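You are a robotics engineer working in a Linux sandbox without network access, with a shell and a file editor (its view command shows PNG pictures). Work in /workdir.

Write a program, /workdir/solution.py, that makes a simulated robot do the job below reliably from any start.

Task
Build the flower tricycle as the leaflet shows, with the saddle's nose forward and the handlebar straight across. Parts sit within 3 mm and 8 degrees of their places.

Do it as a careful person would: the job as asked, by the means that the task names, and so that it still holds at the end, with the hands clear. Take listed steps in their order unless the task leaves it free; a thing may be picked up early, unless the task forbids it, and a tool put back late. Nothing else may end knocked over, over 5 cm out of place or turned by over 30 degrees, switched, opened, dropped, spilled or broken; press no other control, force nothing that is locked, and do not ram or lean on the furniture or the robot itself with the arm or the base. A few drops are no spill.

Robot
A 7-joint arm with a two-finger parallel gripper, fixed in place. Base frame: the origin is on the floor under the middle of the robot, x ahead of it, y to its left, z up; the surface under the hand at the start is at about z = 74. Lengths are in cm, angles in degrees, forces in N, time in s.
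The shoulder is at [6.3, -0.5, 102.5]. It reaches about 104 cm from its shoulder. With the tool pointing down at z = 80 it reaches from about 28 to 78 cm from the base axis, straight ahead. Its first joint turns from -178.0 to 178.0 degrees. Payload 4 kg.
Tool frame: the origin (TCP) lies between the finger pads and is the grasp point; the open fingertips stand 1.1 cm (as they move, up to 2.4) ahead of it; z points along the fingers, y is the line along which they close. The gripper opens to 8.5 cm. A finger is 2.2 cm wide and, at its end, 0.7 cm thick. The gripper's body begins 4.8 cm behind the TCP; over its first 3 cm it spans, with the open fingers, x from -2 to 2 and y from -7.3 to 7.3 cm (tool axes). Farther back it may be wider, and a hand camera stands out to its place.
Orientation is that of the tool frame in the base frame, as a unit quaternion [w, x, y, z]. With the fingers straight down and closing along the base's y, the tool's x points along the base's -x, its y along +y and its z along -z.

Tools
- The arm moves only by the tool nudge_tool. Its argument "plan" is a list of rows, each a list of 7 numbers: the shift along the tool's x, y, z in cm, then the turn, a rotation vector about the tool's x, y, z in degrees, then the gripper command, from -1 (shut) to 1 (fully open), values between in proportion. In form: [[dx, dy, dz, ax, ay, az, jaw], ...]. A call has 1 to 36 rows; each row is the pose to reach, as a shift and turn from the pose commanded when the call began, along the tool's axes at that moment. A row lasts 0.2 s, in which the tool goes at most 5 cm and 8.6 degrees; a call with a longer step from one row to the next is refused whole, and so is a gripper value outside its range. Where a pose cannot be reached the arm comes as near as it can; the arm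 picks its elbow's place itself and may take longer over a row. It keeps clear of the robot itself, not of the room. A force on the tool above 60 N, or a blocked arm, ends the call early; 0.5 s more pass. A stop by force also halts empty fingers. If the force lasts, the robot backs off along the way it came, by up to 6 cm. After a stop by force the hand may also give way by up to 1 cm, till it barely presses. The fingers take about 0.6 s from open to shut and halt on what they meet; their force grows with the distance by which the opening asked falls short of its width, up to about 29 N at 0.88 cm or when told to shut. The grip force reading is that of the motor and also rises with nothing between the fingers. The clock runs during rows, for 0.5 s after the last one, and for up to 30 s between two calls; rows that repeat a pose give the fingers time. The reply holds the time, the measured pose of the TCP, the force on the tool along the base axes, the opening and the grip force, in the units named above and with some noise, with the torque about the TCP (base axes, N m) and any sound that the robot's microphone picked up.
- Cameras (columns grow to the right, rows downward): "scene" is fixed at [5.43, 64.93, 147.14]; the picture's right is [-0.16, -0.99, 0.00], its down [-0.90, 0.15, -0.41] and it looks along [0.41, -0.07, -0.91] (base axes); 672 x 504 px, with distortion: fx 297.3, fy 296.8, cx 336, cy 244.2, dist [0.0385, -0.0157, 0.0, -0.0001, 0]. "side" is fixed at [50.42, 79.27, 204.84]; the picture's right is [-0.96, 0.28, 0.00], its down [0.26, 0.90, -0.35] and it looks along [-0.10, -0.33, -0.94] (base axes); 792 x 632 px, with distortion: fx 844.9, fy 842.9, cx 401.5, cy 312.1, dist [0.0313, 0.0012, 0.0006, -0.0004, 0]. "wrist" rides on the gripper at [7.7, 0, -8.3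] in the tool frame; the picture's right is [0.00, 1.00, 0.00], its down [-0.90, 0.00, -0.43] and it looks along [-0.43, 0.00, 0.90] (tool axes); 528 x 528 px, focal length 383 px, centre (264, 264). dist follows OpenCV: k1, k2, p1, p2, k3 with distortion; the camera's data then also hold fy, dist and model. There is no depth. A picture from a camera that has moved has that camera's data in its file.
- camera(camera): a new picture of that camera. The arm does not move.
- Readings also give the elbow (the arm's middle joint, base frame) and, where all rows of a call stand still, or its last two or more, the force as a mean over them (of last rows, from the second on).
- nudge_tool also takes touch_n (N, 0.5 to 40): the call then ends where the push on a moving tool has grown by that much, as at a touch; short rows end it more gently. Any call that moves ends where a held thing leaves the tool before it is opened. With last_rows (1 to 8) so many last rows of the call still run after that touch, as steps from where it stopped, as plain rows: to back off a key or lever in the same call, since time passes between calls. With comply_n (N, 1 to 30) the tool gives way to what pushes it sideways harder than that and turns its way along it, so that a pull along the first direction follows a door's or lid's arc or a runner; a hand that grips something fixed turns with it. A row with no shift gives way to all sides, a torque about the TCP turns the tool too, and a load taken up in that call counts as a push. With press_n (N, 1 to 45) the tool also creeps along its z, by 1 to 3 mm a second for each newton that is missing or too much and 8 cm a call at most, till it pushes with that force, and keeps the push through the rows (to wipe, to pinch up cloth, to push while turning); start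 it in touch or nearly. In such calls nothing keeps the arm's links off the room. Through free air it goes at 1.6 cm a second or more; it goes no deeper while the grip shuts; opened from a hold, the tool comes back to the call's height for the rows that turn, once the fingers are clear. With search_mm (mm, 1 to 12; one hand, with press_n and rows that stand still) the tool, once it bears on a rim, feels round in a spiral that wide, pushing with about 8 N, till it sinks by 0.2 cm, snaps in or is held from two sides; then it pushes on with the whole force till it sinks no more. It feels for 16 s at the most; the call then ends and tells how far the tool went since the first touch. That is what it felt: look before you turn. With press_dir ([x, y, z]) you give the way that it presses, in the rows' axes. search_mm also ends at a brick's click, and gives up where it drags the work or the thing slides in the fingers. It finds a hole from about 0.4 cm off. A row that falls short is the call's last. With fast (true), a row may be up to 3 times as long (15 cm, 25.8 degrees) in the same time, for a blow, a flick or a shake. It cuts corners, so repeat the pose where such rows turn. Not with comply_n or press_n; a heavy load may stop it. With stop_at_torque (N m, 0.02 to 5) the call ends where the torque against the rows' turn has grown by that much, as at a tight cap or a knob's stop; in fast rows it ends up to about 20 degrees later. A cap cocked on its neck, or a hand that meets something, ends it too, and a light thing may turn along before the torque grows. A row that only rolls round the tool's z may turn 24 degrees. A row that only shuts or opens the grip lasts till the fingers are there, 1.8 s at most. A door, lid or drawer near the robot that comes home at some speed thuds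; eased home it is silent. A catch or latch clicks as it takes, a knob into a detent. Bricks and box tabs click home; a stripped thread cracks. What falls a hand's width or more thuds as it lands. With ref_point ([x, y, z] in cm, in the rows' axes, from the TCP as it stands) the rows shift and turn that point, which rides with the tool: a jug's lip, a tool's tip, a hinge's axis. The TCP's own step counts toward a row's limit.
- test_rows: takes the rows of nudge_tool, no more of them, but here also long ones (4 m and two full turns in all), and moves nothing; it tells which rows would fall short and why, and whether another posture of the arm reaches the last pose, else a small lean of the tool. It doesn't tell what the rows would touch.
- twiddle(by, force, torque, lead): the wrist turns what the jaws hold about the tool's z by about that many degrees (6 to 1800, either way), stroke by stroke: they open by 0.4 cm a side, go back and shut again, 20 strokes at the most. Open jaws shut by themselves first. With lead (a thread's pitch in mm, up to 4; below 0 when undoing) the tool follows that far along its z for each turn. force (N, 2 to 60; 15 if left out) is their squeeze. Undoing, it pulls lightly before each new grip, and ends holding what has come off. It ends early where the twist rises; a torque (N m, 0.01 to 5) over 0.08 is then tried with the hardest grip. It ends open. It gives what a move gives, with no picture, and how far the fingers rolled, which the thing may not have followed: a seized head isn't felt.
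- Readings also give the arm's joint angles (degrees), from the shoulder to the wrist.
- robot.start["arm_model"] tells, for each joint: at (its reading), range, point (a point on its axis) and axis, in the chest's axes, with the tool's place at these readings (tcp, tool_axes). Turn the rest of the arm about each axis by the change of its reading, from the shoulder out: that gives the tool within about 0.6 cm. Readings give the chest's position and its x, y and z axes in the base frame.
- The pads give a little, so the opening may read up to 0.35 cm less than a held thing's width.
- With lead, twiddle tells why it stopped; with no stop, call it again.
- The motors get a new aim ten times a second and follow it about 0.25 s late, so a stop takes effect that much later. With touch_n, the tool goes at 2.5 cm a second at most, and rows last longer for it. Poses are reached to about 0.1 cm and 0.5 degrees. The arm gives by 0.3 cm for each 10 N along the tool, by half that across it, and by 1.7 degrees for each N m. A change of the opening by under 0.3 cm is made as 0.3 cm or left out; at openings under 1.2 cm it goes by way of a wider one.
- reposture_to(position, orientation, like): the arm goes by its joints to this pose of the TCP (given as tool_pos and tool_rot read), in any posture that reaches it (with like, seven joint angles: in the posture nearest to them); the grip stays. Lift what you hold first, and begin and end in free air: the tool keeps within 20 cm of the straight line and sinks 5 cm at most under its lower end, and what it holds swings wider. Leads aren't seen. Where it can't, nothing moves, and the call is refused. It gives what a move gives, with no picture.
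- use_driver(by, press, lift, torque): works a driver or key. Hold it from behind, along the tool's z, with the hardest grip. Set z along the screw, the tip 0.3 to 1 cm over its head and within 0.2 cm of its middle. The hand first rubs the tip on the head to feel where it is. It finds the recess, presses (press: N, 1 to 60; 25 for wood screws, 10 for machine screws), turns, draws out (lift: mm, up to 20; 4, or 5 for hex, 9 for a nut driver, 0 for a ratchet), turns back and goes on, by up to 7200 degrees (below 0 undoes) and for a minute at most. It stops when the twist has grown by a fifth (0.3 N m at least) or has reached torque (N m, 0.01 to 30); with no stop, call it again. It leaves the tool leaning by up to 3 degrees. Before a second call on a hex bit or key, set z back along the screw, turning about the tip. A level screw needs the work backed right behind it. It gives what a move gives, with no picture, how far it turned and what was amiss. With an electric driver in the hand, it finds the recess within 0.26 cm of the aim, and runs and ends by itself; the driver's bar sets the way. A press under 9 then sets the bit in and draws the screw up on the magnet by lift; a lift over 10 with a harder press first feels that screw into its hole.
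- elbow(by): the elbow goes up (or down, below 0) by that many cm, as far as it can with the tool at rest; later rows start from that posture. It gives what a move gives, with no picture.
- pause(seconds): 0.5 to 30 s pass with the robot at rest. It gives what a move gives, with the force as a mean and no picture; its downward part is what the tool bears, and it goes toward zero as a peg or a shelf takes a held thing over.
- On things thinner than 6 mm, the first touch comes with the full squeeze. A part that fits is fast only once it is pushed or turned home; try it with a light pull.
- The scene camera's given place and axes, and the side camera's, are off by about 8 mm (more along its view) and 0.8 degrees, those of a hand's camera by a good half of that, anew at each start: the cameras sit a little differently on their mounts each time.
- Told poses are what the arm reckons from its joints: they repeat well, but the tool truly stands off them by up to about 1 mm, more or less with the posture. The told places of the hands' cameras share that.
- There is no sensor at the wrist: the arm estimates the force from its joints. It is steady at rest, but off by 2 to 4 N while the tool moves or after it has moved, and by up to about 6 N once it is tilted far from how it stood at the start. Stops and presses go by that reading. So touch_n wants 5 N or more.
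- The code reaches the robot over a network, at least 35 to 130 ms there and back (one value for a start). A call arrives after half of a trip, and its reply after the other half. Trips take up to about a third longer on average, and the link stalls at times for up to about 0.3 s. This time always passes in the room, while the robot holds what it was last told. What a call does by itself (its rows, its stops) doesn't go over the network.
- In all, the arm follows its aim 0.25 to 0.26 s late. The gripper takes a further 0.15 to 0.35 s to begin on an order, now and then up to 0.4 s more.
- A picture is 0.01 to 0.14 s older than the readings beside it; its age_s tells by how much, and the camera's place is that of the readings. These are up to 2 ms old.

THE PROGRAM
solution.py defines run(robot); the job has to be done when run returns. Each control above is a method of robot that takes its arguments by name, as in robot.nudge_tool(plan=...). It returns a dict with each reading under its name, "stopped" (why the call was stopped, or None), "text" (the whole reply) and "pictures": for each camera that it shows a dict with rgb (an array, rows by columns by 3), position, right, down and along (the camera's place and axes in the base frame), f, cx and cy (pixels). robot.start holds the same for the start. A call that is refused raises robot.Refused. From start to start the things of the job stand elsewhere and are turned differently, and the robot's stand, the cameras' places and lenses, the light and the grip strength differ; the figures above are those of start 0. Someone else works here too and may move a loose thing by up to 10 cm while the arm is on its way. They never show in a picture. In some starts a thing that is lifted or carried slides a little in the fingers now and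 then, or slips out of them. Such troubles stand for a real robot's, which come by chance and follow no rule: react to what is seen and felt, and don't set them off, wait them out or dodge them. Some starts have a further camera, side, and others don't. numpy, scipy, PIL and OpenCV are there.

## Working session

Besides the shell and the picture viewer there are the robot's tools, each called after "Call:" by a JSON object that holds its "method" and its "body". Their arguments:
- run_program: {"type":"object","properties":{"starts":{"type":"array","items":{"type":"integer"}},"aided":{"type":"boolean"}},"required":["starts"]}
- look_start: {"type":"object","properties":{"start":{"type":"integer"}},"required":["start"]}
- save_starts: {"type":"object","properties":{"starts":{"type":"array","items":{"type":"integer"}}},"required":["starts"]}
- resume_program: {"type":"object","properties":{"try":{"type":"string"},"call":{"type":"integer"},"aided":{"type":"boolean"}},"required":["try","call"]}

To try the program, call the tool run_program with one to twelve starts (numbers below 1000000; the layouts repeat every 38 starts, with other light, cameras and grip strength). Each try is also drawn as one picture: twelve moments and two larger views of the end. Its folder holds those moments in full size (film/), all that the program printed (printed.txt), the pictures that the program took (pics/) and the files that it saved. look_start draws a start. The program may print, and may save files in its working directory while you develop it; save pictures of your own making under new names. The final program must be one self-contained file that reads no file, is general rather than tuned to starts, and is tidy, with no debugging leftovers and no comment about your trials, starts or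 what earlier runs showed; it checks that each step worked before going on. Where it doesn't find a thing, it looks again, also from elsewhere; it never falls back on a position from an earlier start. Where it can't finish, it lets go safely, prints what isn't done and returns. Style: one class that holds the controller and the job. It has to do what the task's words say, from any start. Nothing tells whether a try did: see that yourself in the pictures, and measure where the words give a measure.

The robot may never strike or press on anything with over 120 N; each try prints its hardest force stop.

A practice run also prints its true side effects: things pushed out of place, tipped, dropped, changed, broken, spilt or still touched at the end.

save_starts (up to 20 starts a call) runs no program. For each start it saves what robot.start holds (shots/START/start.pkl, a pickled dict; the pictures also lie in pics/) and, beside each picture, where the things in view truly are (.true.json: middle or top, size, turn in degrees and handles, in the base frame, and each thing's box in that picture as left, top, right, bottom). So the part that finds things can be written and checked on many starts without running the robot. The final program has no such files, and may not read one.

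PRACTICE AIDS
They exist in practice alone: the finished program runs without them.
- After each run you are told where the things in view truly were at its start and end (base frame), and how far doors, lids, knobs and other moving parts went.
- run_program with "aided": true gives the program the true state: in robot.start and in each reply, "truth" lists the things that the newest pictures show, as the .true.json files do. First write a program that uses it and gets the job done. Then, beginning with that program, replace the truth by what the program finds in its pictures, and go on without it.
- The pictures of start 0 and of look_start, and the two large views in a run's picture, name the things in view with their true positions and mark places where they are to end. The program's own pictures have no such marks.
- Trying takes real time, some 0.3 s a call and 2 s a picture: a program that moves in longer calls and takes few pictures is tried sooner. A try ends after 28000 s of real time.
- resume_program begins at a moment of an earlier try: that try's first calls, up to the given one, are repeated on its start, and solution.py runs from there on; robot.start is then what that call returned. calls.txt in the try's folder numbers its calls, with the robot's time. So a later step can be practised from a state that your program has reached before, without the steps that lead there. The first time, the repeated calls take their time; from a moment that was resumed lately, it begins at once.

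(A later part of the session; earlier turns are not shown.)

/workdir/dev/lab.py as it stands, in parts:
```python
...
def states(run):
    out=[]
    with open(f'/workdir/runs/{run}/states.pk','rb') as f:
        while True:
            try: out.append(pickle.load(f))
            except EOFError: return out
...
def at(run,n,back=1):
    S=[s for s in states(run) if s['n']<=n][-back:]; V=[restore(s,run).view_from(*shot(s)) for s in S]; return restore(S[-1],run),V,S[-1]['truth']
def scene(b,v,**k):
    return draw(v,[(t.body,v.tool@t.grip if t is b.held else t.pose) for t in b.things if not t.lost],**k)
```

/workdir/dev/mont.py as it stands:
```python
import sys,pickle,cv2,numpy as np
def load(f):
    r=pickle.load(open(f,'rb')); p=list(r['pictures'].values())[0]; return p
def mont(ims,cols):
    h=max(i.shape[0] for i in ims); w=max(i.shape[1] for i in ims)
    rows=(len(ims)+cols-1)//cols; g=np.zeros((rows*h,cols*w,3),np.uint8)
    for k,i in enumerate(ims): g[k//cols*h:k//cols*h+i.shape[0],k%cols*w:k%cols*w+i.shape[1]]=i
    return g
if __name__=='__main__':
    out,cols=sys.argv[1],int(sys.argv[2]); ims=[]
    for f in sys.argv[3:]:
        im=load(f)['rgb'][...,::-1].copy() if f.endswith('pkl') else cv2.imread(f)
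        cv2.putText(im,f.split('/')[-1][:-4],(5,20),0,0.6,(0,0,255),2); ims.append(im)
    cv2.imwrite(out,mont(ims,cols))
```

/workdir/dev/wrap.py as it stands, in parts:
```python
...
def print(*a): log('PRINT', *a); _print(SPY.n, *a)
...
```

```bash
cd /workdir && cat dev/vision.py dev/wrap.py dev/lab.py; cut -c1-160 dev/palette.py
```

```text
# ---------------------------------------------------------------- what the pictures show

def tones_of(rgb):
    """Each pixel as the logarithms of red over green, blue over green, and green."""
    red, green, blue = np.log(cv2.GaussianBlur(rgb.astype(np.float32), (0, 0), 0.6) + 10).transpose(2, 0, 1)
    return np.dstack([red - green, blue - green, green])


def table_tones(rgb):
    """The tones of the pixels that have the table's pale green."""
    tones = tones_of(rgb)[::4, ::4].reshape(-1, 3)
    greenness = -(tones[:, 0] + tones[:, 1]) / 2
    return tones[(greenness > 0.04) & (greenness < 0.13) & (np.abs(tones[:, 0] - tones[:, 1]) < 0.17) & (tones[:, 2] > 4.4)]


def colour_maps(rgb, table_tone):
    """For each colour, how well each pixel fits it, from 0 to 255 (no other colour fits better)."""
    tones = tones_of(rgb) - np.float32(table_tone)
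    misfit = {}
    for name, mean, (a, b, c, d, e, f) in PALETTE:
        whitened = cv2.transform(tones - np.float32(mean), np.float32([[a, b, c], [0, d, e], [0, 0, f]]))
        value = cv2.transform(whitened * whitened, np.full((1, 3), 0.5)) - math.log(a * d * f)
        misfit[name] = np.minimum(misfit.get(name, value), value)
    least = np.minimum.reduce([*misfit.values(), np.full(rgb.shape[:2], ODD_COLOUR, np.float32)])
    maps = {name: (255 * np.exp((least - value) / 2.5)).astype(np.uint8) for name, value in misfit.items()}
    grey = cv2.GaussianBlur(tones[..., 2], (0, 0), 1.0)
    busy = cv2.blur((grey < cv2.dilate(grey, np.ones((5, 5))) - 0.12).astype(np.float32), (41, 41))
    light = cv2.blur(np.float32(maps['white'] > 100), (41, 41))
    maps['print'] = np.uint8((busy > 0.12) & (light > 0.3) & (cv2.blur(maps['table'], (5, 5)) < 200)) * 255
    return maps


def camera_pose(picture):
    left, _, right = np.linalg.svd(np.column_stack([picture['right'], picture['down'], picture['along']]))
    return pose(picture['position'], left @ right)


def view_of(picture, table_tone):
    """A picture of the hand's camera, made ready for measuring."""
    rgb = picture['rgb']
    return SimpleNamespace(rgb=rgb, soft=cv2.GaussianBlur(rgb.astype(np.float32), (0, 0), 0.7), focal=picture['f'],
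                           centre=np.array([picture['cx'], picture['cy']]) - 0.5, colours=colour_maps(rgb, table_tone),
                           camera=camera_pose(picture), blockers=[], free=np.ones(rgb.shape[:2], np.uint8))


def pixels_of(view, points):
    seen = apply(inverse(view.camera), points)
    return seen[..., :2] / np.maximum(seen[..., 2:], 1e-3) * view.focal + view.centre


def ray_of(view, pixel):
    return view.camera[:3, :3] @ unit([*((pixel - view.centre) / view.focal), 1])


def cover(view, things):
    """Where the view is free of these (shape, pose) pairs."""
    free = np.ones(view.rgb.shape[:2], np.uint8)
    for body, T in things:
        for piece in body.pieces:
            points = apply(T, piece.quads[:, :4].reshape(-1, 3))
            points = points[(points - view.camera[:3, 3]) @ view.camera[:3, 2] > 1.5]
            if len(points):
                cv2.fillConvexPoly(free, cv2.convexHull(pixels_of(view, points).round().astype(np.int32)), 0)
    return free


def unblocked(view, points, others, margin):
    clear = np.ones(len(points), bool)
    for body, T in [*view.blockers, *others]:
        back = inverse(T)
        clear[clear] = ~hidden(body, apply(back, points[clear]), apply(back, view.camera[:3, 3]), -margin)
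    return clear


def skin_seen(body, T, view):
    """The points of the skin that face the camera unhidden, the area in pixels that each covers, and its colour."""
    skin, eye = body.skin, apply(inverse(T), view.camera[:3, 3])
    to_eye = eye - skin.points
    far = np.linalg.norm(to_eye, axis=1)
    areas = (to_eye * skin.normals).sum(1) / far ** 3 * skin.area * view.focal ** 2
    shown = areas > 0
    shown[shown] = ~hidden(body, skin.points[shown], eye)
    return apply(T, skin.points[shown]), areas[shown], skin.colours[shown]


def colour_fits(view, points, colours):
    """How well the picture has these colours at the points [..., point, 3], and which of them are in view."""
    pixels = pixels_of(view, points)
    shown = inside(view, pixels, 0)
    columns, rows = np.moveaxis(np.where(shown[..., None], pixels + 0.5, 0).astype(int), -1, 0)
    fits = np.zeros(shown.shape)
    for colour in set(colours):
        own = colours == colour
        fits[..., own] = view.colours[colour][rows[..., own], columns[..., own]] / 255
    return fits, shown & (view.free[rows, columns] > 0)


def likeness(body, T, view, others=()):
    """The share of the shape that the view shows, and the share of that which has the right colours."""
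    points, areas, colours = skin_seen(body, T, view)
    fits, shown = colour_fits(view, points, colours)
    shown[shown] = unblocked(view, points[shown], others, -0.05)
    return (areas @ shown) / max(areas.sum(), 1e-6), (areas @ (shown * fits)) / max(areas @ shown, 1e-6)


def evidence(body, T, views, shifts):
    """For each shift of the pose, the pixels that speak for the shape less those that speak against it."""
    total = np.zeros(len(shifts))
    for view in views:
        points, areas, colours = skin_seen(body, T, view)
        fits, shown = colour_fits(view, points + shifts[:, None], colours)
        total += (shown * (fits - 0.4)) @ areas
    return total


def turned(body, T, vector):
    """The pose turned about the shape's middle."""
    middle = apply(T, body.middle)
    return pose(middle, vector) @ shifted(T, -middle)


def lattice(count, first=X, second=Y):
    steps = range(-count, count + 1)
    return np.array([a * first + b * second for a in steps for b in steps])


def climb(body, T, views, step, swing, plane=(X, Y)):
    """Slides and turns a pose in a plane to where the colours fit best: (evidence, pose)."""
    grid = lattice(2, *plane)
    for _ in range(3):
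        turns = [turned(body, T, np.cross(*plane) * by) for by in (0, -swing, swing)]
        scores = np.array([evidence(body, A, views, grid * step) for A in turns])
        k, shift = np.unravel_index(scores.argmax(), scores.shape)
        T, step, swing = shifted(turns[k], grid[shift] * step), step / 2, swing / 2
    return scores.max(), T


def patches_of(view, colours, free, scale):
    """The middles and areas of the patches of these colours; scale is in pixels to the cm."""
    mask = np.uint8(np.maximum.reduce([view.colours[c] for c in colours]) > 200) * free
    mask = cv2.morphologyEx(mask, cv2.MORPH_OPEN, np.ones((3, 3)))
    mask = cv2.morphologyEx(mask, cv2.MORPH_CLOSE, np.ones((int(scale / 8) * 2 + 3,) * 2))
    _, _, stats, middles = cv2.connectedComponentsWithStats(mask)
    return list(zip(middles[1:], stats[1:, 4]))


def on_level(view, pixel, height):
    """Where the pixel's ray comes down to this height."""
    ray, eye = ray_of(view, pixel), view.camera[:3, 3]
    return eye + ray * (height - eye[2]) / min(ray[2], -0.05)


def match(body, floors, view, pixel, views, wide=2):
    """The poses that fit best for a shape whose key colours show at this pixel, with their rests."""
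    step = body.radius / 9
    grid = lattice(wide) * step
    found = []
    for rest in body.rests:
        tried = []
        for floor in floors:
            for yaw in rest.yaws:
                T = pose(Z * floor, Z * yaw) @ rest.pose
                T = shifted(T, on_level(view, pixel, T[2, 3]) - T[:3, 3])
                points, areas, colours = skin_seen(body, T, view)
                weights = areas * (np.isin(colours, body.keys) + 1e-3)
                key = weights @ points / weights.sum()
                T = shifted(T, on_level(view, pixel, key[2]) - key)
                scores = evidence(body, T, views, grid)
                tried.append((scores.max(), shifted(T, grid[scores.argmax()]), rest))
        found += sorted(tried, key=lambda f: -f[0])[:2]
    found = sorted(found, key=lambda f: -f[0])[:6]
    found = sorted([(*climb(body, T, views, step / 2, 8), rest) for _, T, rest in found], key=lambda f: -f[0])
    return [(T, rest) for score, T, rest in found[:4] if score > max(0.7 * found[0][0], 0)]


def edge_offsets(view, pixels, normals, colours, outer, reach):
    """How far along each normal the picture has the edge, and how clear it is there.

    The normals point away from the shape; at its outline (outer) the shape's colour has to end at the edge."""
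    steps = np.arange(-reach - 2.5, reach + 2.51, 0.5)
    lines = pixels[:, None] + steps[:, None] * normals[:, None]
    along = normals[:, None, ::-1] * [1, -1]
    profile = sum(sample(view.soft, lines + k * along) for k in (-1, 0, 1)) / 3
    slope = np.linalg.norm(profile[:, 6:-4] - profile[:, 4:-6], axis=2)
    own = np.ones(lines.shape[:2])
    for colour in set(colours) & set(view.colours):
        own[colours == colour] = sample(view.colours[colour], lines[colours == colour]) / 255
    within, without = (own[:, :-10] + own[:, 2:-8]) / 2, (own[:, 10:] + own[:, 8:-2]) / 2
    plausible = np.where(outer[:, None], (0.15 + within) * (1.3 - without), 0.6 * (0.15 + np.maximum(within, without)))
    steps = steps[5:-5]
    merit = np.sqrt(slope) * plausible * np.exp(-0.5 * (steps / (0.8 * reach)) ** 2)
    merit = np.where((slope[:, 1:-1] >= slope[:, 2:]) & (slope[:, 1:-1] > slope[:, :-2]), merit[:, 1:-1], 0)
    k, line = merit.argmax(1) + 1, np.arange(len(merit))
    before, peak, after = slope[line, k - 1], slope[line, k], slope[line, k + 1]
    offsets = steps[k] + 0.25 * np.clip((before - after) / np.minimum(before - 2 * peak + after, -1e-6), -2, 2)
    return offsets, np.clip((peak - 3) / 9, 0, 1) * np.clip(2 * plausible[line, k], 0, 1) * (merit.max(1) > 0)


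def edge_rows(body, T, view, reach, others):
    """For points on the shape's edges: their places, how a small move shifts them, their offsets and weights."""
    eye = view.camera[:3, 3]
    size = body.radius * view.focal / np.linalg.norm(apply(T, body.middle) - eye)
    edge, outer, points, outward = outline_of(body, apply(inverse(T), eye), np.clip(size / 25, 1.5, 4) / view.focal)
    points, outward = apply(T, points), outward @ T[:3, :3].T
    pixels, depths = pixels_of(view, points), (points - eye) @ view.camera[:3, 2]
    shown = inside(view, pixels, reach + 3) & (depths > 3)
    shown[shown] = unblocked(view, points[shown], others, 0.06)
    if not shown.any():
        return np.zeros((0, 3)), np.zeros((0, 6)), np.zeros(0), np.zeros(0)
    edge, outer, points, outward, pixels, depths = (a[shown] for a in (edge, outer, points, outward, pixels, depths))
    across = outward @ view.camera[:3, :2]
    offsets, weights = edge_offsets(view, pixels, unit(across), body.edge_colours[edge], outer, reach)
    pull = outward * (view.focal / depths / np.linalg.norm(across, axis=1))[:, None]
    return points, np.hstack([pull, np.radians(np.cross(points - apply(T, body.middle), pull))]), offsets, weights


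def difference(body, A, B):
    """The shift of the shape's middle and the turn that lead from pose B to pose A."""
    return np.concatenate([apply(A, body.middle) - apply(B, body.middle), turn_of(A[:3, :3] @ B[:3, :3].T)])


def fit(body, guess, views, spread, reaches, others=(), focus=None, expected=None):
    """Moves a pose till the shape's edges lie on those of the views.

    spread tells how far the pose may be from the expected one (three shifts, three turns, or their covariance).
    Edges near the point focus count most. Gives the pose, its covariance, and how many edge points were found
    (support) as a share of those in view (agreement)."""
    prior = np.linalg.inv(np.diag(np.square(spread)) if np.ndim(spread) == 1 else spread)
    expected, T = guess if expected is None else expected, guess
    for reach in reaches:
        points, rows, offsets, clear = map(np.concatenate, zip(*[edge_rows(body, T, v, reach, others) for v in views]))
        base = clear / 4 if focus is None else clear / 4 / (1 + (np.linalg.norm(points - focus, axis=1) / 5) ** 2)
        stray, move = difference(body, T, expected), np.zeros(6)
        for width in (1, 0.5, 0.3, 0.2, 0.2):
            weights = base / (1 + ((offsets - rows @ move) / max(0.6, reach * width)) ** 2) ** 2
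            information = rows.T @ (rows * weights[:, None]) + prior
            move = np.linalg.solve(information, rows.T @ (weights * offsets) - prior @ stray)
        T = shifted(turned(body, T, move[3:]), move[:3])
    support = clear @ np.exp(-0.5 * (offsets - rows @ move) ** 2)
    return SimpleNamespace(pose=T, covariance=np.linalg.inv(information), support=support,
                           agreement=support / max(len(clear), 1))


def find_strips(view, opening):
    """Where the camera sees the fingers' light strips: [(place in its own frame, place in the tool frame)]."""
    strips, tip, bare = strip_shape(opening), fingertip(opening), SimpleNamespace(**{**vars(view), 'blockers': []})
    marks = [(y, z, dy, 0) for y, dy in ((0.19, -1), (0.7, 1)) for z in (1.5, 2.0, 2.5, 3.0, 3.5)]
    marks += [(y, 3.76, 0, 1) for y in (0.3, 0.45, 0.6)]
    pairs = np.array([(1.1, side * (opening / 2 + y + out * dy), tip - z - out * dz)
                      for side in (-1, 1) for y, z, dy, dz in marks for out in (-0.09, 0.09)])
    shifts = np.mgrid[-1.3:1.3:0.08, -1:1:0.07, -1.6:1.6:0.1].reshape(3, -1).T
    light = sample(np.log(view.soft.mean(2) + 10), pixels_of(view, pairs + shifts[:, None]))
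    contrast = np.clip(light[:, ::2] - light[:, 1::2], -0.3, 0.3).mean(1) - light[:, ::2].std(1)
    seen = max([fit(strips, pose(shifts[k]), [bare], (1, 1, 1, 0.5, 0.5, 0.7), (4, 3, 2, 2)) for k in contrast.argsort()[-4:]],
               key=lambda f: f.agreement)
    places = [strips.middle + side * 2.5 * Y for side in (-1, 1)]
    return [(apply(inverse(view.camera) @ seen.pose, p), p) for p in places if seen.agreement > 0.6]


# ---------------------------------------------------------------- DEV WRAPPER
import pickle, time, traceback
NAMES = {'tricycle frame':'frame','coiled paper wheel':'wheel','red linchpin':'pin','orange paper rose':'rose','black saddle':'saddle','gold handlebar':'handlebar','blue-headed axle':'axle','woven flower holder':'holder','axle rest':'rest','wheel stand':'rack','leaflet':'leaflet','pin block':'block'}
LOG = open('log.txt', 'w'); STATES = []
class Spy:
    def __init__(s, robot): s.r, s.start, s.Refused, s.n, s.t, s.truth, s.last = robot, robot.start, robot.Refused, 0, 0, [], robot.start
    def __getattr__(s, name):
        def call(**k):
            s.n += 1
            try: r = getattr(s.r, name)(**k)
            except s.Refused as e: log('REFUSED', name, str(e)[:200]); raise
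            s.t = r.get('t', s.t)
            if name == 'camera': s.truth = r.get('truth', [])
            else:
                s.last = r
                o = {a: b for a, b in k.items() if a not in ('plan', 'position', 'orientation', 'like')}
                log(' ', name[:5], len(k.get('plan', [])), o or '', np.round(r['tool_pos'], 2), 'F', r['wrist_force'], 'w', r['width'], r['grasp_force'], np.round(r['joint angles']).astype(int), r['stopped'] or '', [l for l in r['text'].split('\n') if l.split(':')[0] not in ('t','tool_pos','tool_rot','wrist_force','mean force','ft_torque','width','grasp_force','joint angles','elbow',"joints allow a turn about the tool's z of",'chest position','chest axes')] or '')
            return r
        return call
SPY = None
def log(*a):
    LOG.write(f'{SPY.n} {SPY.t:.0f} ' + ' '.join(map(str, a)) + '\n'); LOG.flush()
def err(thing, T=None):
    c = apply(thing.pose if T is None else T, thing.body.middle); L = [np.array(t['centre']) for t in SPY.truth if NAMES.get(t['name']) == thing.kind]
    return np.round(c - min(L, key=lambda x: np.linalg.norm(c - x)), 2) if L else None
def tilt_of(T): return round(angle(T[:3, 2], -Z) * (1 if T[2, 0] >= -0.01 else -1))
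class Dev(TricycleBuilder):
    def state(s):
        return dict(n=SPY.n, things=[{k: v for k, v in vars(t).items() if k != 'body'} for t in s.things], held=next((i for i, t in enumerate(s.things) if t is s.held), None),
                    slots=[next((i for i, t in enumerate(s.things) if t is sl.part), None) for sl in s.slots], truth=SPY.truth,
                    **{k: v for k, v in vars(s).items() if k not in ('robot', 'arm', 'kit', 'steps', 'slots', 'parking', 'things', 'held', 'stand')})
    def snapshot(s):
        p, w = super().snapshot(); st = s.state(); st['picture'] = {k: v for k, v in p.items() if k != 'rgb'}; st['png'] = cv2.imencode('.png', p['rgb'])[1]
        with open('states.pk', 'ab') as f: pickle.dump(st, f)
        log('PICTURE'); return p, w
    def locate(s, thing, views, *a):
        old = thing.pose; super().locate(thing, views, *a); log('locate', thing.kind, len(views), 'moved', np.round(difference(thing.body, thing.pose, old), 2), 'err', err(thing))
    def measure_grip(s, view):
        p = s.held; old = p.grip; super().measure_grip(view); log('grip', p.kind, np.round(difference(p.body, p.grip, old), 2), 'err', err(p, view.tool @ p.grip))
    def choose(s, slot):
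        t = time.process_time(); p = super().choose(slot); log('PLAN', slot.name, 'to', p.target.slot.name if p.target.slot else 'table', 'cost %.1f' % p.cost, 'w', p.width, tilt_of(p.lying @ p.grasp), tilt_of(p.goal @ p.grasp), 'cpu %.0f' % (time.process_time() - t)); return p
    def survey(s):
        super().survey(); log('SURVEY table %.2f' % s.table, np.round(s.correction[:3, 3], 2), *[f'{t.kind}:' + ('LOST' if t.lost else str(np.round(apply(t.pose, t.body.middle), 1)) + '%.0f' % angle(t.pose[:3, 2], Z)) for t in s.things])
_print = print
def print(*a): log('PRINT', *a); _print(SPY.n, *a)
def run(robot):
    global SPY
    SPY = Spy(robot); np.set_printoptions(suppress=True, linewidth=200)
    try: Dev(SPY).build()
    except Exception: log(traceback.format_exc()); _print(traceback.format_exc()[-500:])
    log('END cpu %.0f' % time.process_time())
import pickle,sys,glob,os,time
for _f in ['geo','kin','models','palette','vision','plan','job']:
    if os.path.exists(f'/workdir/dev/{_f}.py'): exec(compile(open(f'/workdir/dev/{_f}.py').read(),_f+'.py','exec'))
sys.path.insert(0,'/workdir/dev')
from mont import mont
from scipy.optimize import least_squares
np.set_printoptions(precision=3,suppress=True,linewidth=160)
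KIT=make_kit()
SETS=[0,1,10,12,13,14,16,18,19,25,28]
NAMES={'tricycle frame':'frame','coiled paper wheel':'wheel','red linchpin':'pin','orange paper rose':'rose','black saddle':'saddle','gold handlebar':'handlebar','blue-headed axle':'axle','woven flower holder':'holder','axle rest':'rest','wheel stand':'rack','leaflet':'leaflet','pin block':'block'}
def true_pose(t):
    k=NAMES[t['name']]; c=np.array(t['centre']); y=t['yaw']; b=KIT[k]
    if k in('frame','rack','block','holder','leaflet'): return k,pose([c[0],c[1],74],Z*y)
    if k=='rest': return k,pose([c[0],c[1],74],Z*(y-90))
    R=turn(Z*y)@turn(X*t['tilt'])
    if k=='saddle' and t['tilt']: return k,None
    if k=='rose' and t['tilt'] not in (0,180): return k,None
    return k,pose(c-R@b.middle,R)
def start_of(s): return pickle.load(open(f'/workdir/shots/{s}/start.pkl','rb'))
def told_mount(s):
    st=start_of(s); return pose([7.7,0,-8.3],(inverse(tool_of(st))@camera_pose(st['pictures']['wrist']))[:3,:3])
def load(f): return pickle.load(open(f,'rb'))
def draw(v,items,scale=2,crop=None,step=2.5,name=None,others=()):
    im=v.rgb[...,::-1]; x0=y0=0
    if crop is not None:
        c=pixels_of(v,apply(items[0][1],items[0][0].middle)); x0,y0=[int(np.clip(k-crop/2,0,528-crop)) for k in c]; im=im[y0:y0+crop,x0:x0+crop]
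    im=cv2.resize(np.ascontiguousarray(im),None,fx=scale,fy=scale,interpolation=cv2.INTER_CUBIC)
    for body,T in items:
        e,o,P,_=outline_of(body,apply(inverse(T),v.camera[:3,3]),step/v.focal); P=apply(T,P)
        P=P[(P-v.camera[:3,3])@v.camera[:3,2]>1]
        if len(P): P=P[unblocked(v,P,others,0.06)]
        for u in (pixels_of(v,P)-[x0,y0]+0.5)*scale-0.5:
            if abs(u).max()<4000: cv2.circle(im,(int(u[0]*16),int(u[1]*16)),10,(255,0,255),-1,cv2.LINE_AA,4)
    if name: cv2.putText(im,name,(5,20),0,0.6,(0,0,255),2)
    return im
def load_set(s,D=np.eye(4),pat='*'):
    fs=sorted(glob.glob(f'/workdir/data/v{s}/{pat}.pkl')); rs=[load(f) for f in fs]
    al=[load(f) for f in sorted(glob.glob(f'/workdir/data/v{s}/s*.pkl'))]
    tone=np.median(np.concatenate([table_tones(r['pictures']['wrist']['rgb']) for r in al]),0); M=told_mount(s); out=[]
    dl=np.mean([r['pictures']['wrist']['position']-apply(tool_of(r['last']),[7.7,0,-8.3]) for r in al],0)
    for f,r in zip(fs,rs):
        v=view_of(r['pictures']['wrist'],tone); v.told=shifted(v.camera,-dl); v.tool=v.told@inverse(M); v.camera=v.told@D; v.opening=r['last']['width']
        v.blockers=[(finger_shape(v.opening),v.tool)]; v.free=cover(v,v.blockers); v.name=f'{s}:'+f.split('/')[-1][:-4]; v.truth=[true_pose(t) for t in r['truth']]; v.raw=r['truth']; v.tone=tone; out.append(v)
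    return out
def states(run):
    out=[]
    with open(f'/workdir/runs/{run}/states.pk','rb') as f:
        while True:
            try: out.append(pickle.load(f))
            except EOFError: return out
_B={}
def restore(st,run):
    s=int(run.split('start')[1])%38
    if s not in _B: _B[s]=TricycleBuilder(SimpleNamespace(start=start_of(s)))
    b=_B[s]
    for k,v in st.items():
        if k not in('n','things','held','slots','truth','picture','png'): setattr(b,k,v)
    b.things=[SimpleNamespace(body=b.kit[t['kind']],**t) for t in st['things']]
    b.held=None if st['held'] is None else b.things[st['held']]
    for sl,i in zip(b.slots,st['slots']): sl.part=None if i is None else b.things[i]
    return b
def shot(st): return {**st['picture'],'rgb':cv2.imdecode(st['png'],1)},st['width']
def at(run,n,back=1):
    S=[s for s in states(run) if s['n']<=n][-back:]; V=[restore(s,run).view_from(*shot(s)) for s in S]; return restore(S[-1],run),V,S[-1]['truth']
def scene(b,v,**k):
    return draw(v,[(t.body,v.tool@t.grip if t is b.held else t.pose) for t in b.things if not t.lost],**k)


# ---------------------------------------------------------------- colours

# Each colour's mean tone, counted from the table's, and the triangular matrix that brings its spread to one.
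PALETTE = [
    ('table', (0.003, -0.001, 0.025), (45.8, 15.2, -0.7, 36.4, 0.2, 4.3)),
    ('table', (0.053, -0.061, 0.281), (39.8, 5.4, -2.0, 30.8, 0.6, 6.6)),
    ('walnut', (0.324, -0.075, -0.623), (31.9, 21.9, -0.2, 18.3, -0.9, 4.5)),
    ('gold', (0.343, -0.808, -0.219), (20.8, 3.4, 0.8, 7.7, -0.4, 3.3)),
    ('brass', (0.240, -0.443, -0.066), (18.8, 5.3, 1.1, 5.3, -1.6, 4.1)),
    ('wood', (0.344, -0.211, -0.324), (30.5, 14.5, 0.0, 14.8, -0.3, 3.0)),
    ('wood', (0.293, -0.220, 0.189), (12.3, 4.6, 4.5, 13.1, 2.5, 9.6)),
    ('pale', (0.201, -0.149, 0.224), (16.0, 8.9, 2.6, 17.6, -1.8, 5.2)),
    ('brown', (0.410, -0.331, -0.571), (30.8, 12.0, -1.2, 16.8, -1.2, 4.0)),
    ('white', (0.139, 0.038, 0.085), (28.5, 15.9, 1.4, 20.6, -2.1, 2.7)),
    ('black', (0.066, 0.080, -0.908), (22.7, -5.3, 0.2, 16.4, -0.5, 3.9)),
    ('red', (0.926, 0.129, -0.648), (7.9, -2.7, 2.8, 18.6, 0.0, 3.7)),
    ('blue', (-0.225, 0.517, -0.264), (13.3, 7.9, -0.0, 12.4, 2.6, 4.1)),
    ('rose', (0.774, -0.476, -1.455), (12.5, 4.4, 2.9, 7.0, 0.7, 2.9)),
    ('rose', (0.657, -0.527, -0.737), (13.3, 6.0, 2.2, 8.5, 0.6, 2.9)),
    ('rose', (0.392, -0.361, -0.096), (11.8, 5.6, 3.8, 8.8, -2.9, 5.7)),
    ('stem', (-0.197, -0.496, -0.337), (17.5, -2.6, -0.7, 9.4, 1.9, 2.5)),
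    ('moss', (-0.061, -0.354, -0.245), (27.5, 3.2, 0.0, 20.4, -0.0, 4.5)),]
ODD_COLOUR = 1.0
```

```bash
cd /workdir && ls runs; ls runs/011_start17; cut -c1-230 runs/011_start17/log.txt | sed -n '20,140p'
```

```text
003_start11
004_start11
005_start11
006_start11
007_start2
007_start9
008_start2
008_start8
009_start0
009_start1
009_start10
009_start12
009_start13
009_start14
009_start16
009_start18
009_start19
009_start25
009_start28
009_start33
010_start17
010_start18
011_start17
011_start18
calls.txt
film
film.png
log.txt
pics
printed.txt
solution.py
states.pk
19 48 SURVEY table 74.05 [ 0.08  0.01 -0.05] leaflet:[57.3 60.9 87.3]0 frame:[32.1 39.2 80.5]0 block:[59.8 18.4 75.3]0 holder:[48.7  2.  75.7]0 handlebar:[67.4 16.4 77.5]0 wheel:[13.6 58.6 79.2]90 wheel:[ 9.7 46.1 79.1]90 wheel:[1
19 48 PLAN left rear wheel to left rear wheel cost 1.8 w 1.46 0 0 cpu 4
20 84   repos 0  [12.35 54.72 95.48] F [0.0, -0.7, 0.2] w 3.2 0.1 [  84   37    1   71   -1   72 -101]  
21 86   nudge 3  [12.37 54.72 95.49] F [-0.4, -0.9, -0.2] w 8.53 0.0 [  84   37    1   71   -1   72 -102]  
22 86 PICTURE
22 86 locate wheel 1 moved [ 0.05 -0.02 -0.01  0.02 -0.01 -0.07] err [-0.02  0.05  0.04]
23 88   nudge 4  [13.73 58.6  88.69] F [-0.3, -2.5, 0.2] w 2.55 0.2 [  83   46    1   67   -1   67 -101]  
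24 88 PICTURE
24 88 locate wheel 2 moved [ 0.    0.   -0.01 -0.    0.   -0.38] err [-0.02  0.06  0.03]
25 92   nudge 11 {'touch_n': 9} [13.6  58.47 83.72] F [-0.2, -0.9, 0.0] w 2.55 0.1 [  83   49    1   71   -1   61 -101]  
26 92 PICTURE
27 94   nudge 3  [13.61 58.47 83.72] F [-0.2, -1.0, 0.2] w 1.39 33.9 [  83   49    1   71   -1   61 -101]  
28 95   nudge 5  [13.65 58.51 86.73] F [0.3, -0.4, -0.7] w 1.39 33.9 [  83   47    1   69   -1   64 -101]  
29 97   nudge 5  [ 13.63  58.38 102.26] F [0.6, -1.3, -1.9] w 1.39 34.7 [  83   41    2   52   -1   88 -101]  
30 100   repos 0  [ 18.58  46.47 102.12] F [-0.2, -0.6, 0.6] w 1.39 34.5 [ 63  26 -19  79   8  76 -55]  
31 100 PICTURE
31 100 locate frame 1 moved [-0.   -0.08 -0.    0.04 -0.04 -0.01] err [-0.01 -0.02  0.05]
31 100 grip wheel [ 0.   -0.01 -0.    0.17  0.04  0.04] err [0.02 0.01 0.05]
32 102   nudge 9  [18.64 46.32 87.78] F [0.6, 0.2, -0.4] w 1.39 33.8 [ 64  34 -17  94  12  53 -59]  
33 102 PICTURE
33 102 locate frame 2 moved [ 0.02  0.   -0.01  0.1  -0.07 -0.05] err [ 0.   -0.02  0.04]
33 102 grip wheel [-0.   -0.   -0.    0.05  0.01  0.04] err [0.02 0.09 0.07]
34 104   nudge 3  [19.46 44.59 84.73] F [1.2, -0.4, 0.8] w 1.39 33.8 [ 63  36 -16  98  13  48 -59]  
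35 104 PICTURE
35 104 locate frame 3 moved [-0.    0.01  0.    0.05 -0.02  0.04] err [-0.   -0.01  0.05]
35 104 grip wheel [-0.01  0.    0.   -0.03  0.01 -0.02] err [0.03 0.02 0.02]
36 105   nudge 2  [19.52 44.53 84.84] F [0.1, 0.1, 0.7] w 1.39 34.0 [ 62  35 -16  99  13  48 -58]  
37 110   nudge 19 {'touch_n': 8} [21.77 40.09 84.71] F [-0.7, 0.1, 0.4] w 1.39 34.0 [ 57  32 -16 106  13  44 -54]  
38 111   nudge 3  [21.77 40.09 84.71] F [-0.5, 0.0, 0.5] w 2.35 0.0 [ 57  32 -16 106  13  44 -54]  
39 113   nudge 6  [21.73 40.04 89.78] F [0.0, -0.5, 1.2] w 2.35 0.1 [ 56  27 -18 102  10  52 -52]  
39 113 PLAN right rear wheel to right rear wheel cost 1.8 w 1.46 0 0 cpu 3
40 117   nudge 2  [21.75 40.05 95.45] F [0.0, -0.6, -0.4] w 2.35 0.0 [ 55  23 -19  97   8  61 -50]  
41 121   repos 0  [10.52 48.57 95.48] F [1.7, -2.3, -0.8] w 2.35 0.0 [  74   30  -18   86   10   66 -112]  
42 123   nudge 3  [10.52 48.56 95.47] F [1.7, -2.3, -0.8] w 8.53 0.1 [  74   30  -18   86   10   66 -112]  
43 123 PICTURE
43 123 locate wheel 1 moved [ 0.13  0.03 -0.01 -0.    0.   -0.1 ] err [0.04 0.02 0.04]
44 125   nudge 4  [11.88 52.2  89.12] F [0.1, -0.8, 0.8] w 2.58 0.0 [  74   39  -16   82   11   61 -111]  
45 125 PICTURE
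45 125 locate wheel 2 moved [-0.03 -0.03  0.    0.35 -0.12 -0.13] err [ 0.01 -0.01  0.04]
46 128   nudge 11 {'touch_n': 9} [11.86 52.29 84.15] F [0.4, -1.2, 0.0] w 2.58 0.2 [  75   42  -14   86   12   53 -113]  
47 128 PICTURE
48 130   nudge 3  [11.87 52.28 84.14] F [1.5, -1.2, 0.5] w 1.39 38.7 [  75   42  -14   87   12   52 -112]  
49 132   nudge 5  [11.94 52.25 87.2 ] F [0.4, -1.0, -0.8] w 1.39 38.6 [  75   40  -15   85   11   57 -112]  
50 133   nudge 5  [ 11.85  52.34 102.51] F [-0.6, -0.8, 0.2] w 1.39 38.8 [  75   32  -15   69    8   80 -109]  
51 139   repos 0  [ 29.73  23.96 102.5 ] F [0.1, -0.3, 0.4] w 1.39 39.0 [ 41   6  -4 105   1  69 -20]  
52 139 PICTURE
52 139 locate frame 1 moved [ 0.12  0.06 -0.   -0.09  0.08  0.  ] err [0.12 0.05 0.04]
52 139 grip wheel [ 0.02  0.02  0.01 -0.42 -0.02 -0.05] err [0.   0.09 0.02]
53 142   nudge 9  [29.78 23.98 88.14] F [0.5, -1.4, -0.7] w 1.39 38.5 [ 44  18  -2 121   0  41 -19]  
54 142 PICTURE
54 142 locate frame 2 moved [ 0.   -0.   -0.   -0.04 -0.03 -0.02] err [0.12 0.04 0.04]
54 142 grip wheel [-0.01 -0.01 -0.    0.01  0.03  0.13] err [0.01 0.03 0.05]
55 143   nudge 3  [28.89 25.79 85.13] F [0.3, -1.4, 1.0] w 1.39 38.9 [ 46  22  -2 122   0  36 -22]  
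56 143 PICTURE
56 143 locate frame 3 moved [-0.    0.01 -0.   -0.02 -0.01 -0.02] err [0.11 0.05 0.04]
56 143 grip wheel [-0.   -0.   -0.    0.03 -0.02  0.  ] err [0.01 0.08 0.07]
57 144   nudge 2  [28.96 25.71 85.17] F [-0.4, -0.4, 0.6] w 1.39 38.8 [ 46  22  -2 122   1  36 -22]  
58 149   nudge 20 {'touch_n': 8} [26.67 30.32 85.13] F [1.1, -3.7, 1.3] w 1.39 38.8 [ 54  24  -2 118   2  37 -31]  
59 150   nudge 3  [26.68 30.4  85.13] F [0.1, -1.0, 1.4] w 2.31 0.0 [ 54  24  -2 118   2  37 -31]  
60 152   nudge 6  [26.64 30.32 90.13] F [-0.5, -0.6, 0.6] w 2.31 0.0 [ 54  18  -2 114   1  47 -30]  
60 152 PLAN left linchpin to left linchpin cost 0.8 w 1.58 0 0 cpu 4
61 157   nudge 2  [26.64 30.28 95.47] F [-0.8, -0.3, -1.8] w 2.31 0.0 [ 53  14  -3 109   1  57 -30]  
62 160   repos 0  [58.6  14.01 95.46] F [1.2, -0.1, 0.3] w 2.31 0.1 [15 36  1 73 -1 72 22]  
63 162   nudge 3  [58.62 14.03 95.49] F [1.1, 0.8, 0.0] w 8.47 0.0 [15 36  1 73  0 72 22]  
64 162 PICTURE
64 162 locate pin 1 moved [-0.   -0.19 -0.72  0.    0.    0.  ] err [-0.04 -0.19 -0.66]
65 164   nudge 5  [60.98 10.61 84.  ] F [0.1, -0.6, -0.1] w 2.72 0.0 [11 45  1 78  0 57 26]  
66 164 PICTURE
66 164 locate pin 2 moved [ 0.12  0.23  0.71 -0.01  0.    0.  ] err [0.08 0.04 0.06]
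67 165   nudge 2  [61.2  10.89 84.82] F [-1.1, -0.6, 0.9] w 2.72 0.1 [11 45  1 78  0 58 26]  
68 168   nudge 12 {'touch_n': 9} [61.07 10.83 79.68] F [-0.3, -0.7, 1.4] w 2.72 0.0 [11 49  0 80  0 51 26]  
69 168 PICTURE
70 170   nudge 3  [61.08 10.84 79.7 ] F [-0.4, -0.7, 1.4] w 1.6 33.3 [11 49  0 80  0 51 26]  
71 172   nudge 5  [61.12 10.84 82.75] F [0.4, -1.1, 0.0] w 1.6 33.5 [11 46  0 79  0 55 26]  
72 173   nudge 5  [61.09 10.86 97.99] F [-0.3, -0.8, -1.2] w 1.6 33.1 [11 37  0 66  0 77 26]  
73 182   repos 0  [20.79 42.46 99.47] F [0.4, -0.6, -0.6] w 1.6 33.3 [  71   22    1   89    0   70 -134]  
74 182 PICTURE
74 182 locate frame 1 moved [-0.13 -0.09  0.01  0.05  0.12  0.1 ] err [-0.01 -0.03  0.05]
74 182 grip pin [-0.    0.01 -0.   -0.03 -0.22 -0.  ] err [ 0.08 -0.05  0.05]
75 184   nudge 6  [20.54 42.26 90.9 ] F [0.5, -0.9, 0.2] w 1.6 32.5 [  72   27    1   98    0   55 -135]  
76 184 PICTURE
76 184 locate frame 2 moved [ 0.01 -0.01 -0.   -0.02 -0.01  0.01] err [ 0.   -0.04  0.04]
76 184 grip pin [ 0.   -0.01  0.    0.15  0.15 -0.  ] err [ 0.04 -0.06  0.09]
77 186   nudge 4  [20.69 42.26 85.95] F [-0.5, -0.7, 0.1] w 1.6 33.5 [  72   32    1  102   -1   47 -134]  
78 186 PICTURE
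78 186 locate frame 3 moved [ 0.01 -0.   -0.01  0.   -0.04  0.04] err [ 0.01 -0.04  0.03]
78 186 grip pin [ 0.    0.   -0.   -0.12  0.07 -0.  ] err [ 0.07 -0.05  0.04]
79 187   nudge 2  [20.68 42.3  85.97] F [-0.6, -0.8, 0.6] w 1.6 32.5 [  71   31    1  102   -1   47 -133]  
80 190   nudge 10 {'touch_n': 8} [20.67 42.29 83.89] F [0.0, -0.9, 5.2] w 1.6 33.4 [  72   33    1  103    0   43 -134]  
81 191   nudge 3  [20.66 42.28 83.9 ] F [0.8, 0.2, 0.0] w 2.45 0.1 [  72   33    1  103    0   43 -134]  
82 193   nudge 6  [20.63 42.29 88.68] F [-0.4, -1.3, -0.7] w 2.45 0.1 [  72   29    2  100    0   51 -134]  
82 193 PLAN right linchpin to head tube cost 6.8 w 1.58 -8 83 cpu 1
83 195   nudge 2  [20.62 42.3  95.42] F [0.6, -1.0, 0.0] w 2.45 0.0 [  72   24    2   94    0   62 -134]  
84 202   repos 0  [66.14 25.34 95.57] F [-1.8, -0.1, 0.9] w 2.45 0.0 [ 22  61  -2  24   0 101 -23]  
85 204   nudge 3  [66.13 25.33 95.57] F [0.8, -1.3, -0.2] w 8.53 0.1 [ 21  61  -2  23  -1 101 -22]  
86 204 PICTURE
86 204 locate pin 1 moved [-0.02 -0.02 -0.   -0.   -0.   -2.42] err [0.04 0.04 0.04]
87 206   nudge 6  [67.08 29.39 81.73] F [-1.0, -0.7, 0.8] w 2.65 0.0 [ 24  72  -1  23  -2  91 -27]  
88 206 PICTURE
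88 206 locate pin 2 moved [-0.   -0.03 -0.01  0.    0.01  3.34] err [0.04 0.02 0.04]
89 209   nudge 11 {'touch_n': 9} [66.45 29.62 76.86] F [-0.1, -0.6, 1.5] w 2.65 0.1 [ 24  74  -2  28  -1  85 -24]  
90 209 PICTURE
91 211   nudge 3  [66.45 29.62 76.85] F [-0.2, -0.8, 1.5] w 0.51 0.1 [ 24  74  -2  28  -1  85 -24]  
92 213   nudge 3  [66.44 29.61 76.85] F [-0.3, -0.8, 1.5] w 2.72 0.0 [ 24  74  -2  28  -1  85 -24]  
93 214   nudge 3  [67.1  29.63 81.83] F [0.3, 0.7, 1.1] w 2.72 0.1 [ 24  74  -2  20  -1  94 -24]  
93 214 PRINT right linchpin: the fingers did not close on the pin
93 214 PLAN right linchpin to table cost 7.0 w 1.58 0 0 cpu 7
94 222   nudge 5  [63.73 28.01 95.58] F [-0.1, -1.1, 0.6] w 2.72 0.0 [ 24  61  -2  24  -1 103 -24]  
95 232   repos 0  [65.96 25.61 95.49] F [0.9, -0.3, 0.7] w 2.72 0.0 [ 19  54 -14  38  11  88 153]  
96 234   nudge 3  [65.96 25.61 95.47] F [0.9, -0.4, 0.7] w 8.47 0.1 [ 19  54 -14  38  11  88 153]  
97 234 PICTURE
97 234 locate pin 1 moved [  3.     8.21   0.01  -0.01  -0.02 -24.74] err [0.04 0.03 0.04]
97 234 PRINT right linchpin: the pin lies otherwise than planned for
97 234 PRINT right linchpin: there is no way to bring a pin
97 234 PRINT right linchpin: there is no way to bring a pin
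97 234 PRINT right linchpin: there is no way to bring a pin
97 234 PRINT right linchpin: there is no way to bring a pin
97 234 PRINT Not done: right linchpin
97 234 END cpu 66
```

```bash
cd /workdir && cat dev/mont.py; cat > dev/v.py <<'E'
# python3 dev/v.py run n1 n2 ... : overlays
exec(open('/workdir/dev/lab.py').read())
run=sys.argv[1]; ims=[]
for n in sys.argv[2:]:
    b,V,tr=at(run,int(n)); ims.append(scene(b,V[-1],scale=1 if len(sys.argv)>6 else 1.4,name=n,step=5))
cols=2 if len(ims)<=4 else 3
while len(ims)%cols: ims.append(ims[0]*0)
cv2.imwrite('/tmp/v.png',np.vstack([np.hstack(ims[i:i+cols]) for i in range(0,len(ims),cols)]))
E
export OMP_NUM_THREADS=1 OPENBLAS_NUM_THREADS=1; python3 dev/v.py 011_start17 86 88 90 97; python3 - <<'E'
exec(open('/workdir/dev/lab.py').read())
for s in states('011_start17')[-5:]:
    print(s['n'],[ (t['centre'],t['yaw'],t['tilt']) for t in s['truth'] if 'pin' in t['name'] and 'block' not in t['name']])
E
```

```text
import sys,pickle,cv2,numpy as np
def load(f):
    r=pickle.load(open(f,'rb')); p=list(r['pictures'].values())[0]; return p
def mont(ims,cols):
    h=max(i.shape[0] for i in ims); w=max(i.shape[1] for i in ims)
    rows=(len(ims)+cols-1)//cols; g=np.zeros((rows*h,cols*w,3),np.uint8)
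    for k,i in enumerate(ims): g[k//cols*h:k//cols*h+i.shape[0],k%cols*w:k%cols*w+i.shape[1]]=i
    return g
if __name__=='__main__':
    out,cols=sys.argv[1],int(sys.argv[2]); ims=[]
    for f in sys.argv[3:]:
        im=load(f)['rgb'][...,::-1].copy() if f.endswith('pkl') else cv2.imread(f)
        cv2.putText(im,f.split('/')[-1][:-4],(5,20),0,0.6,(0,0,255),2); ims.append(im)
    cv2.imwrite(out,mont(ims,cols))
78 [([20.8, 42.0, 83.0], -37.0, 0), ([64.6, 29.6, 74.8], 90.0, 90)]
86 [([20.8, 42.0, 80.9], -37.0, 2), ([64.6, 29.6, 74.8], 90.0, 90)]
88 [([20.8, 42.0, 80.9], -37.0, 2), ([64.6, 29.6, 74.8], 90.0, 90)]
90 [([20.8, 42.0, 80.9], -37.0, 2), ([64.4, 39.3, 74.8], -116.0, 90)]
97 [([20.8, 42.0, 80.9], -37.0, 2), ([67.6, 37.8, 74.8], -115.0, 90)]
```

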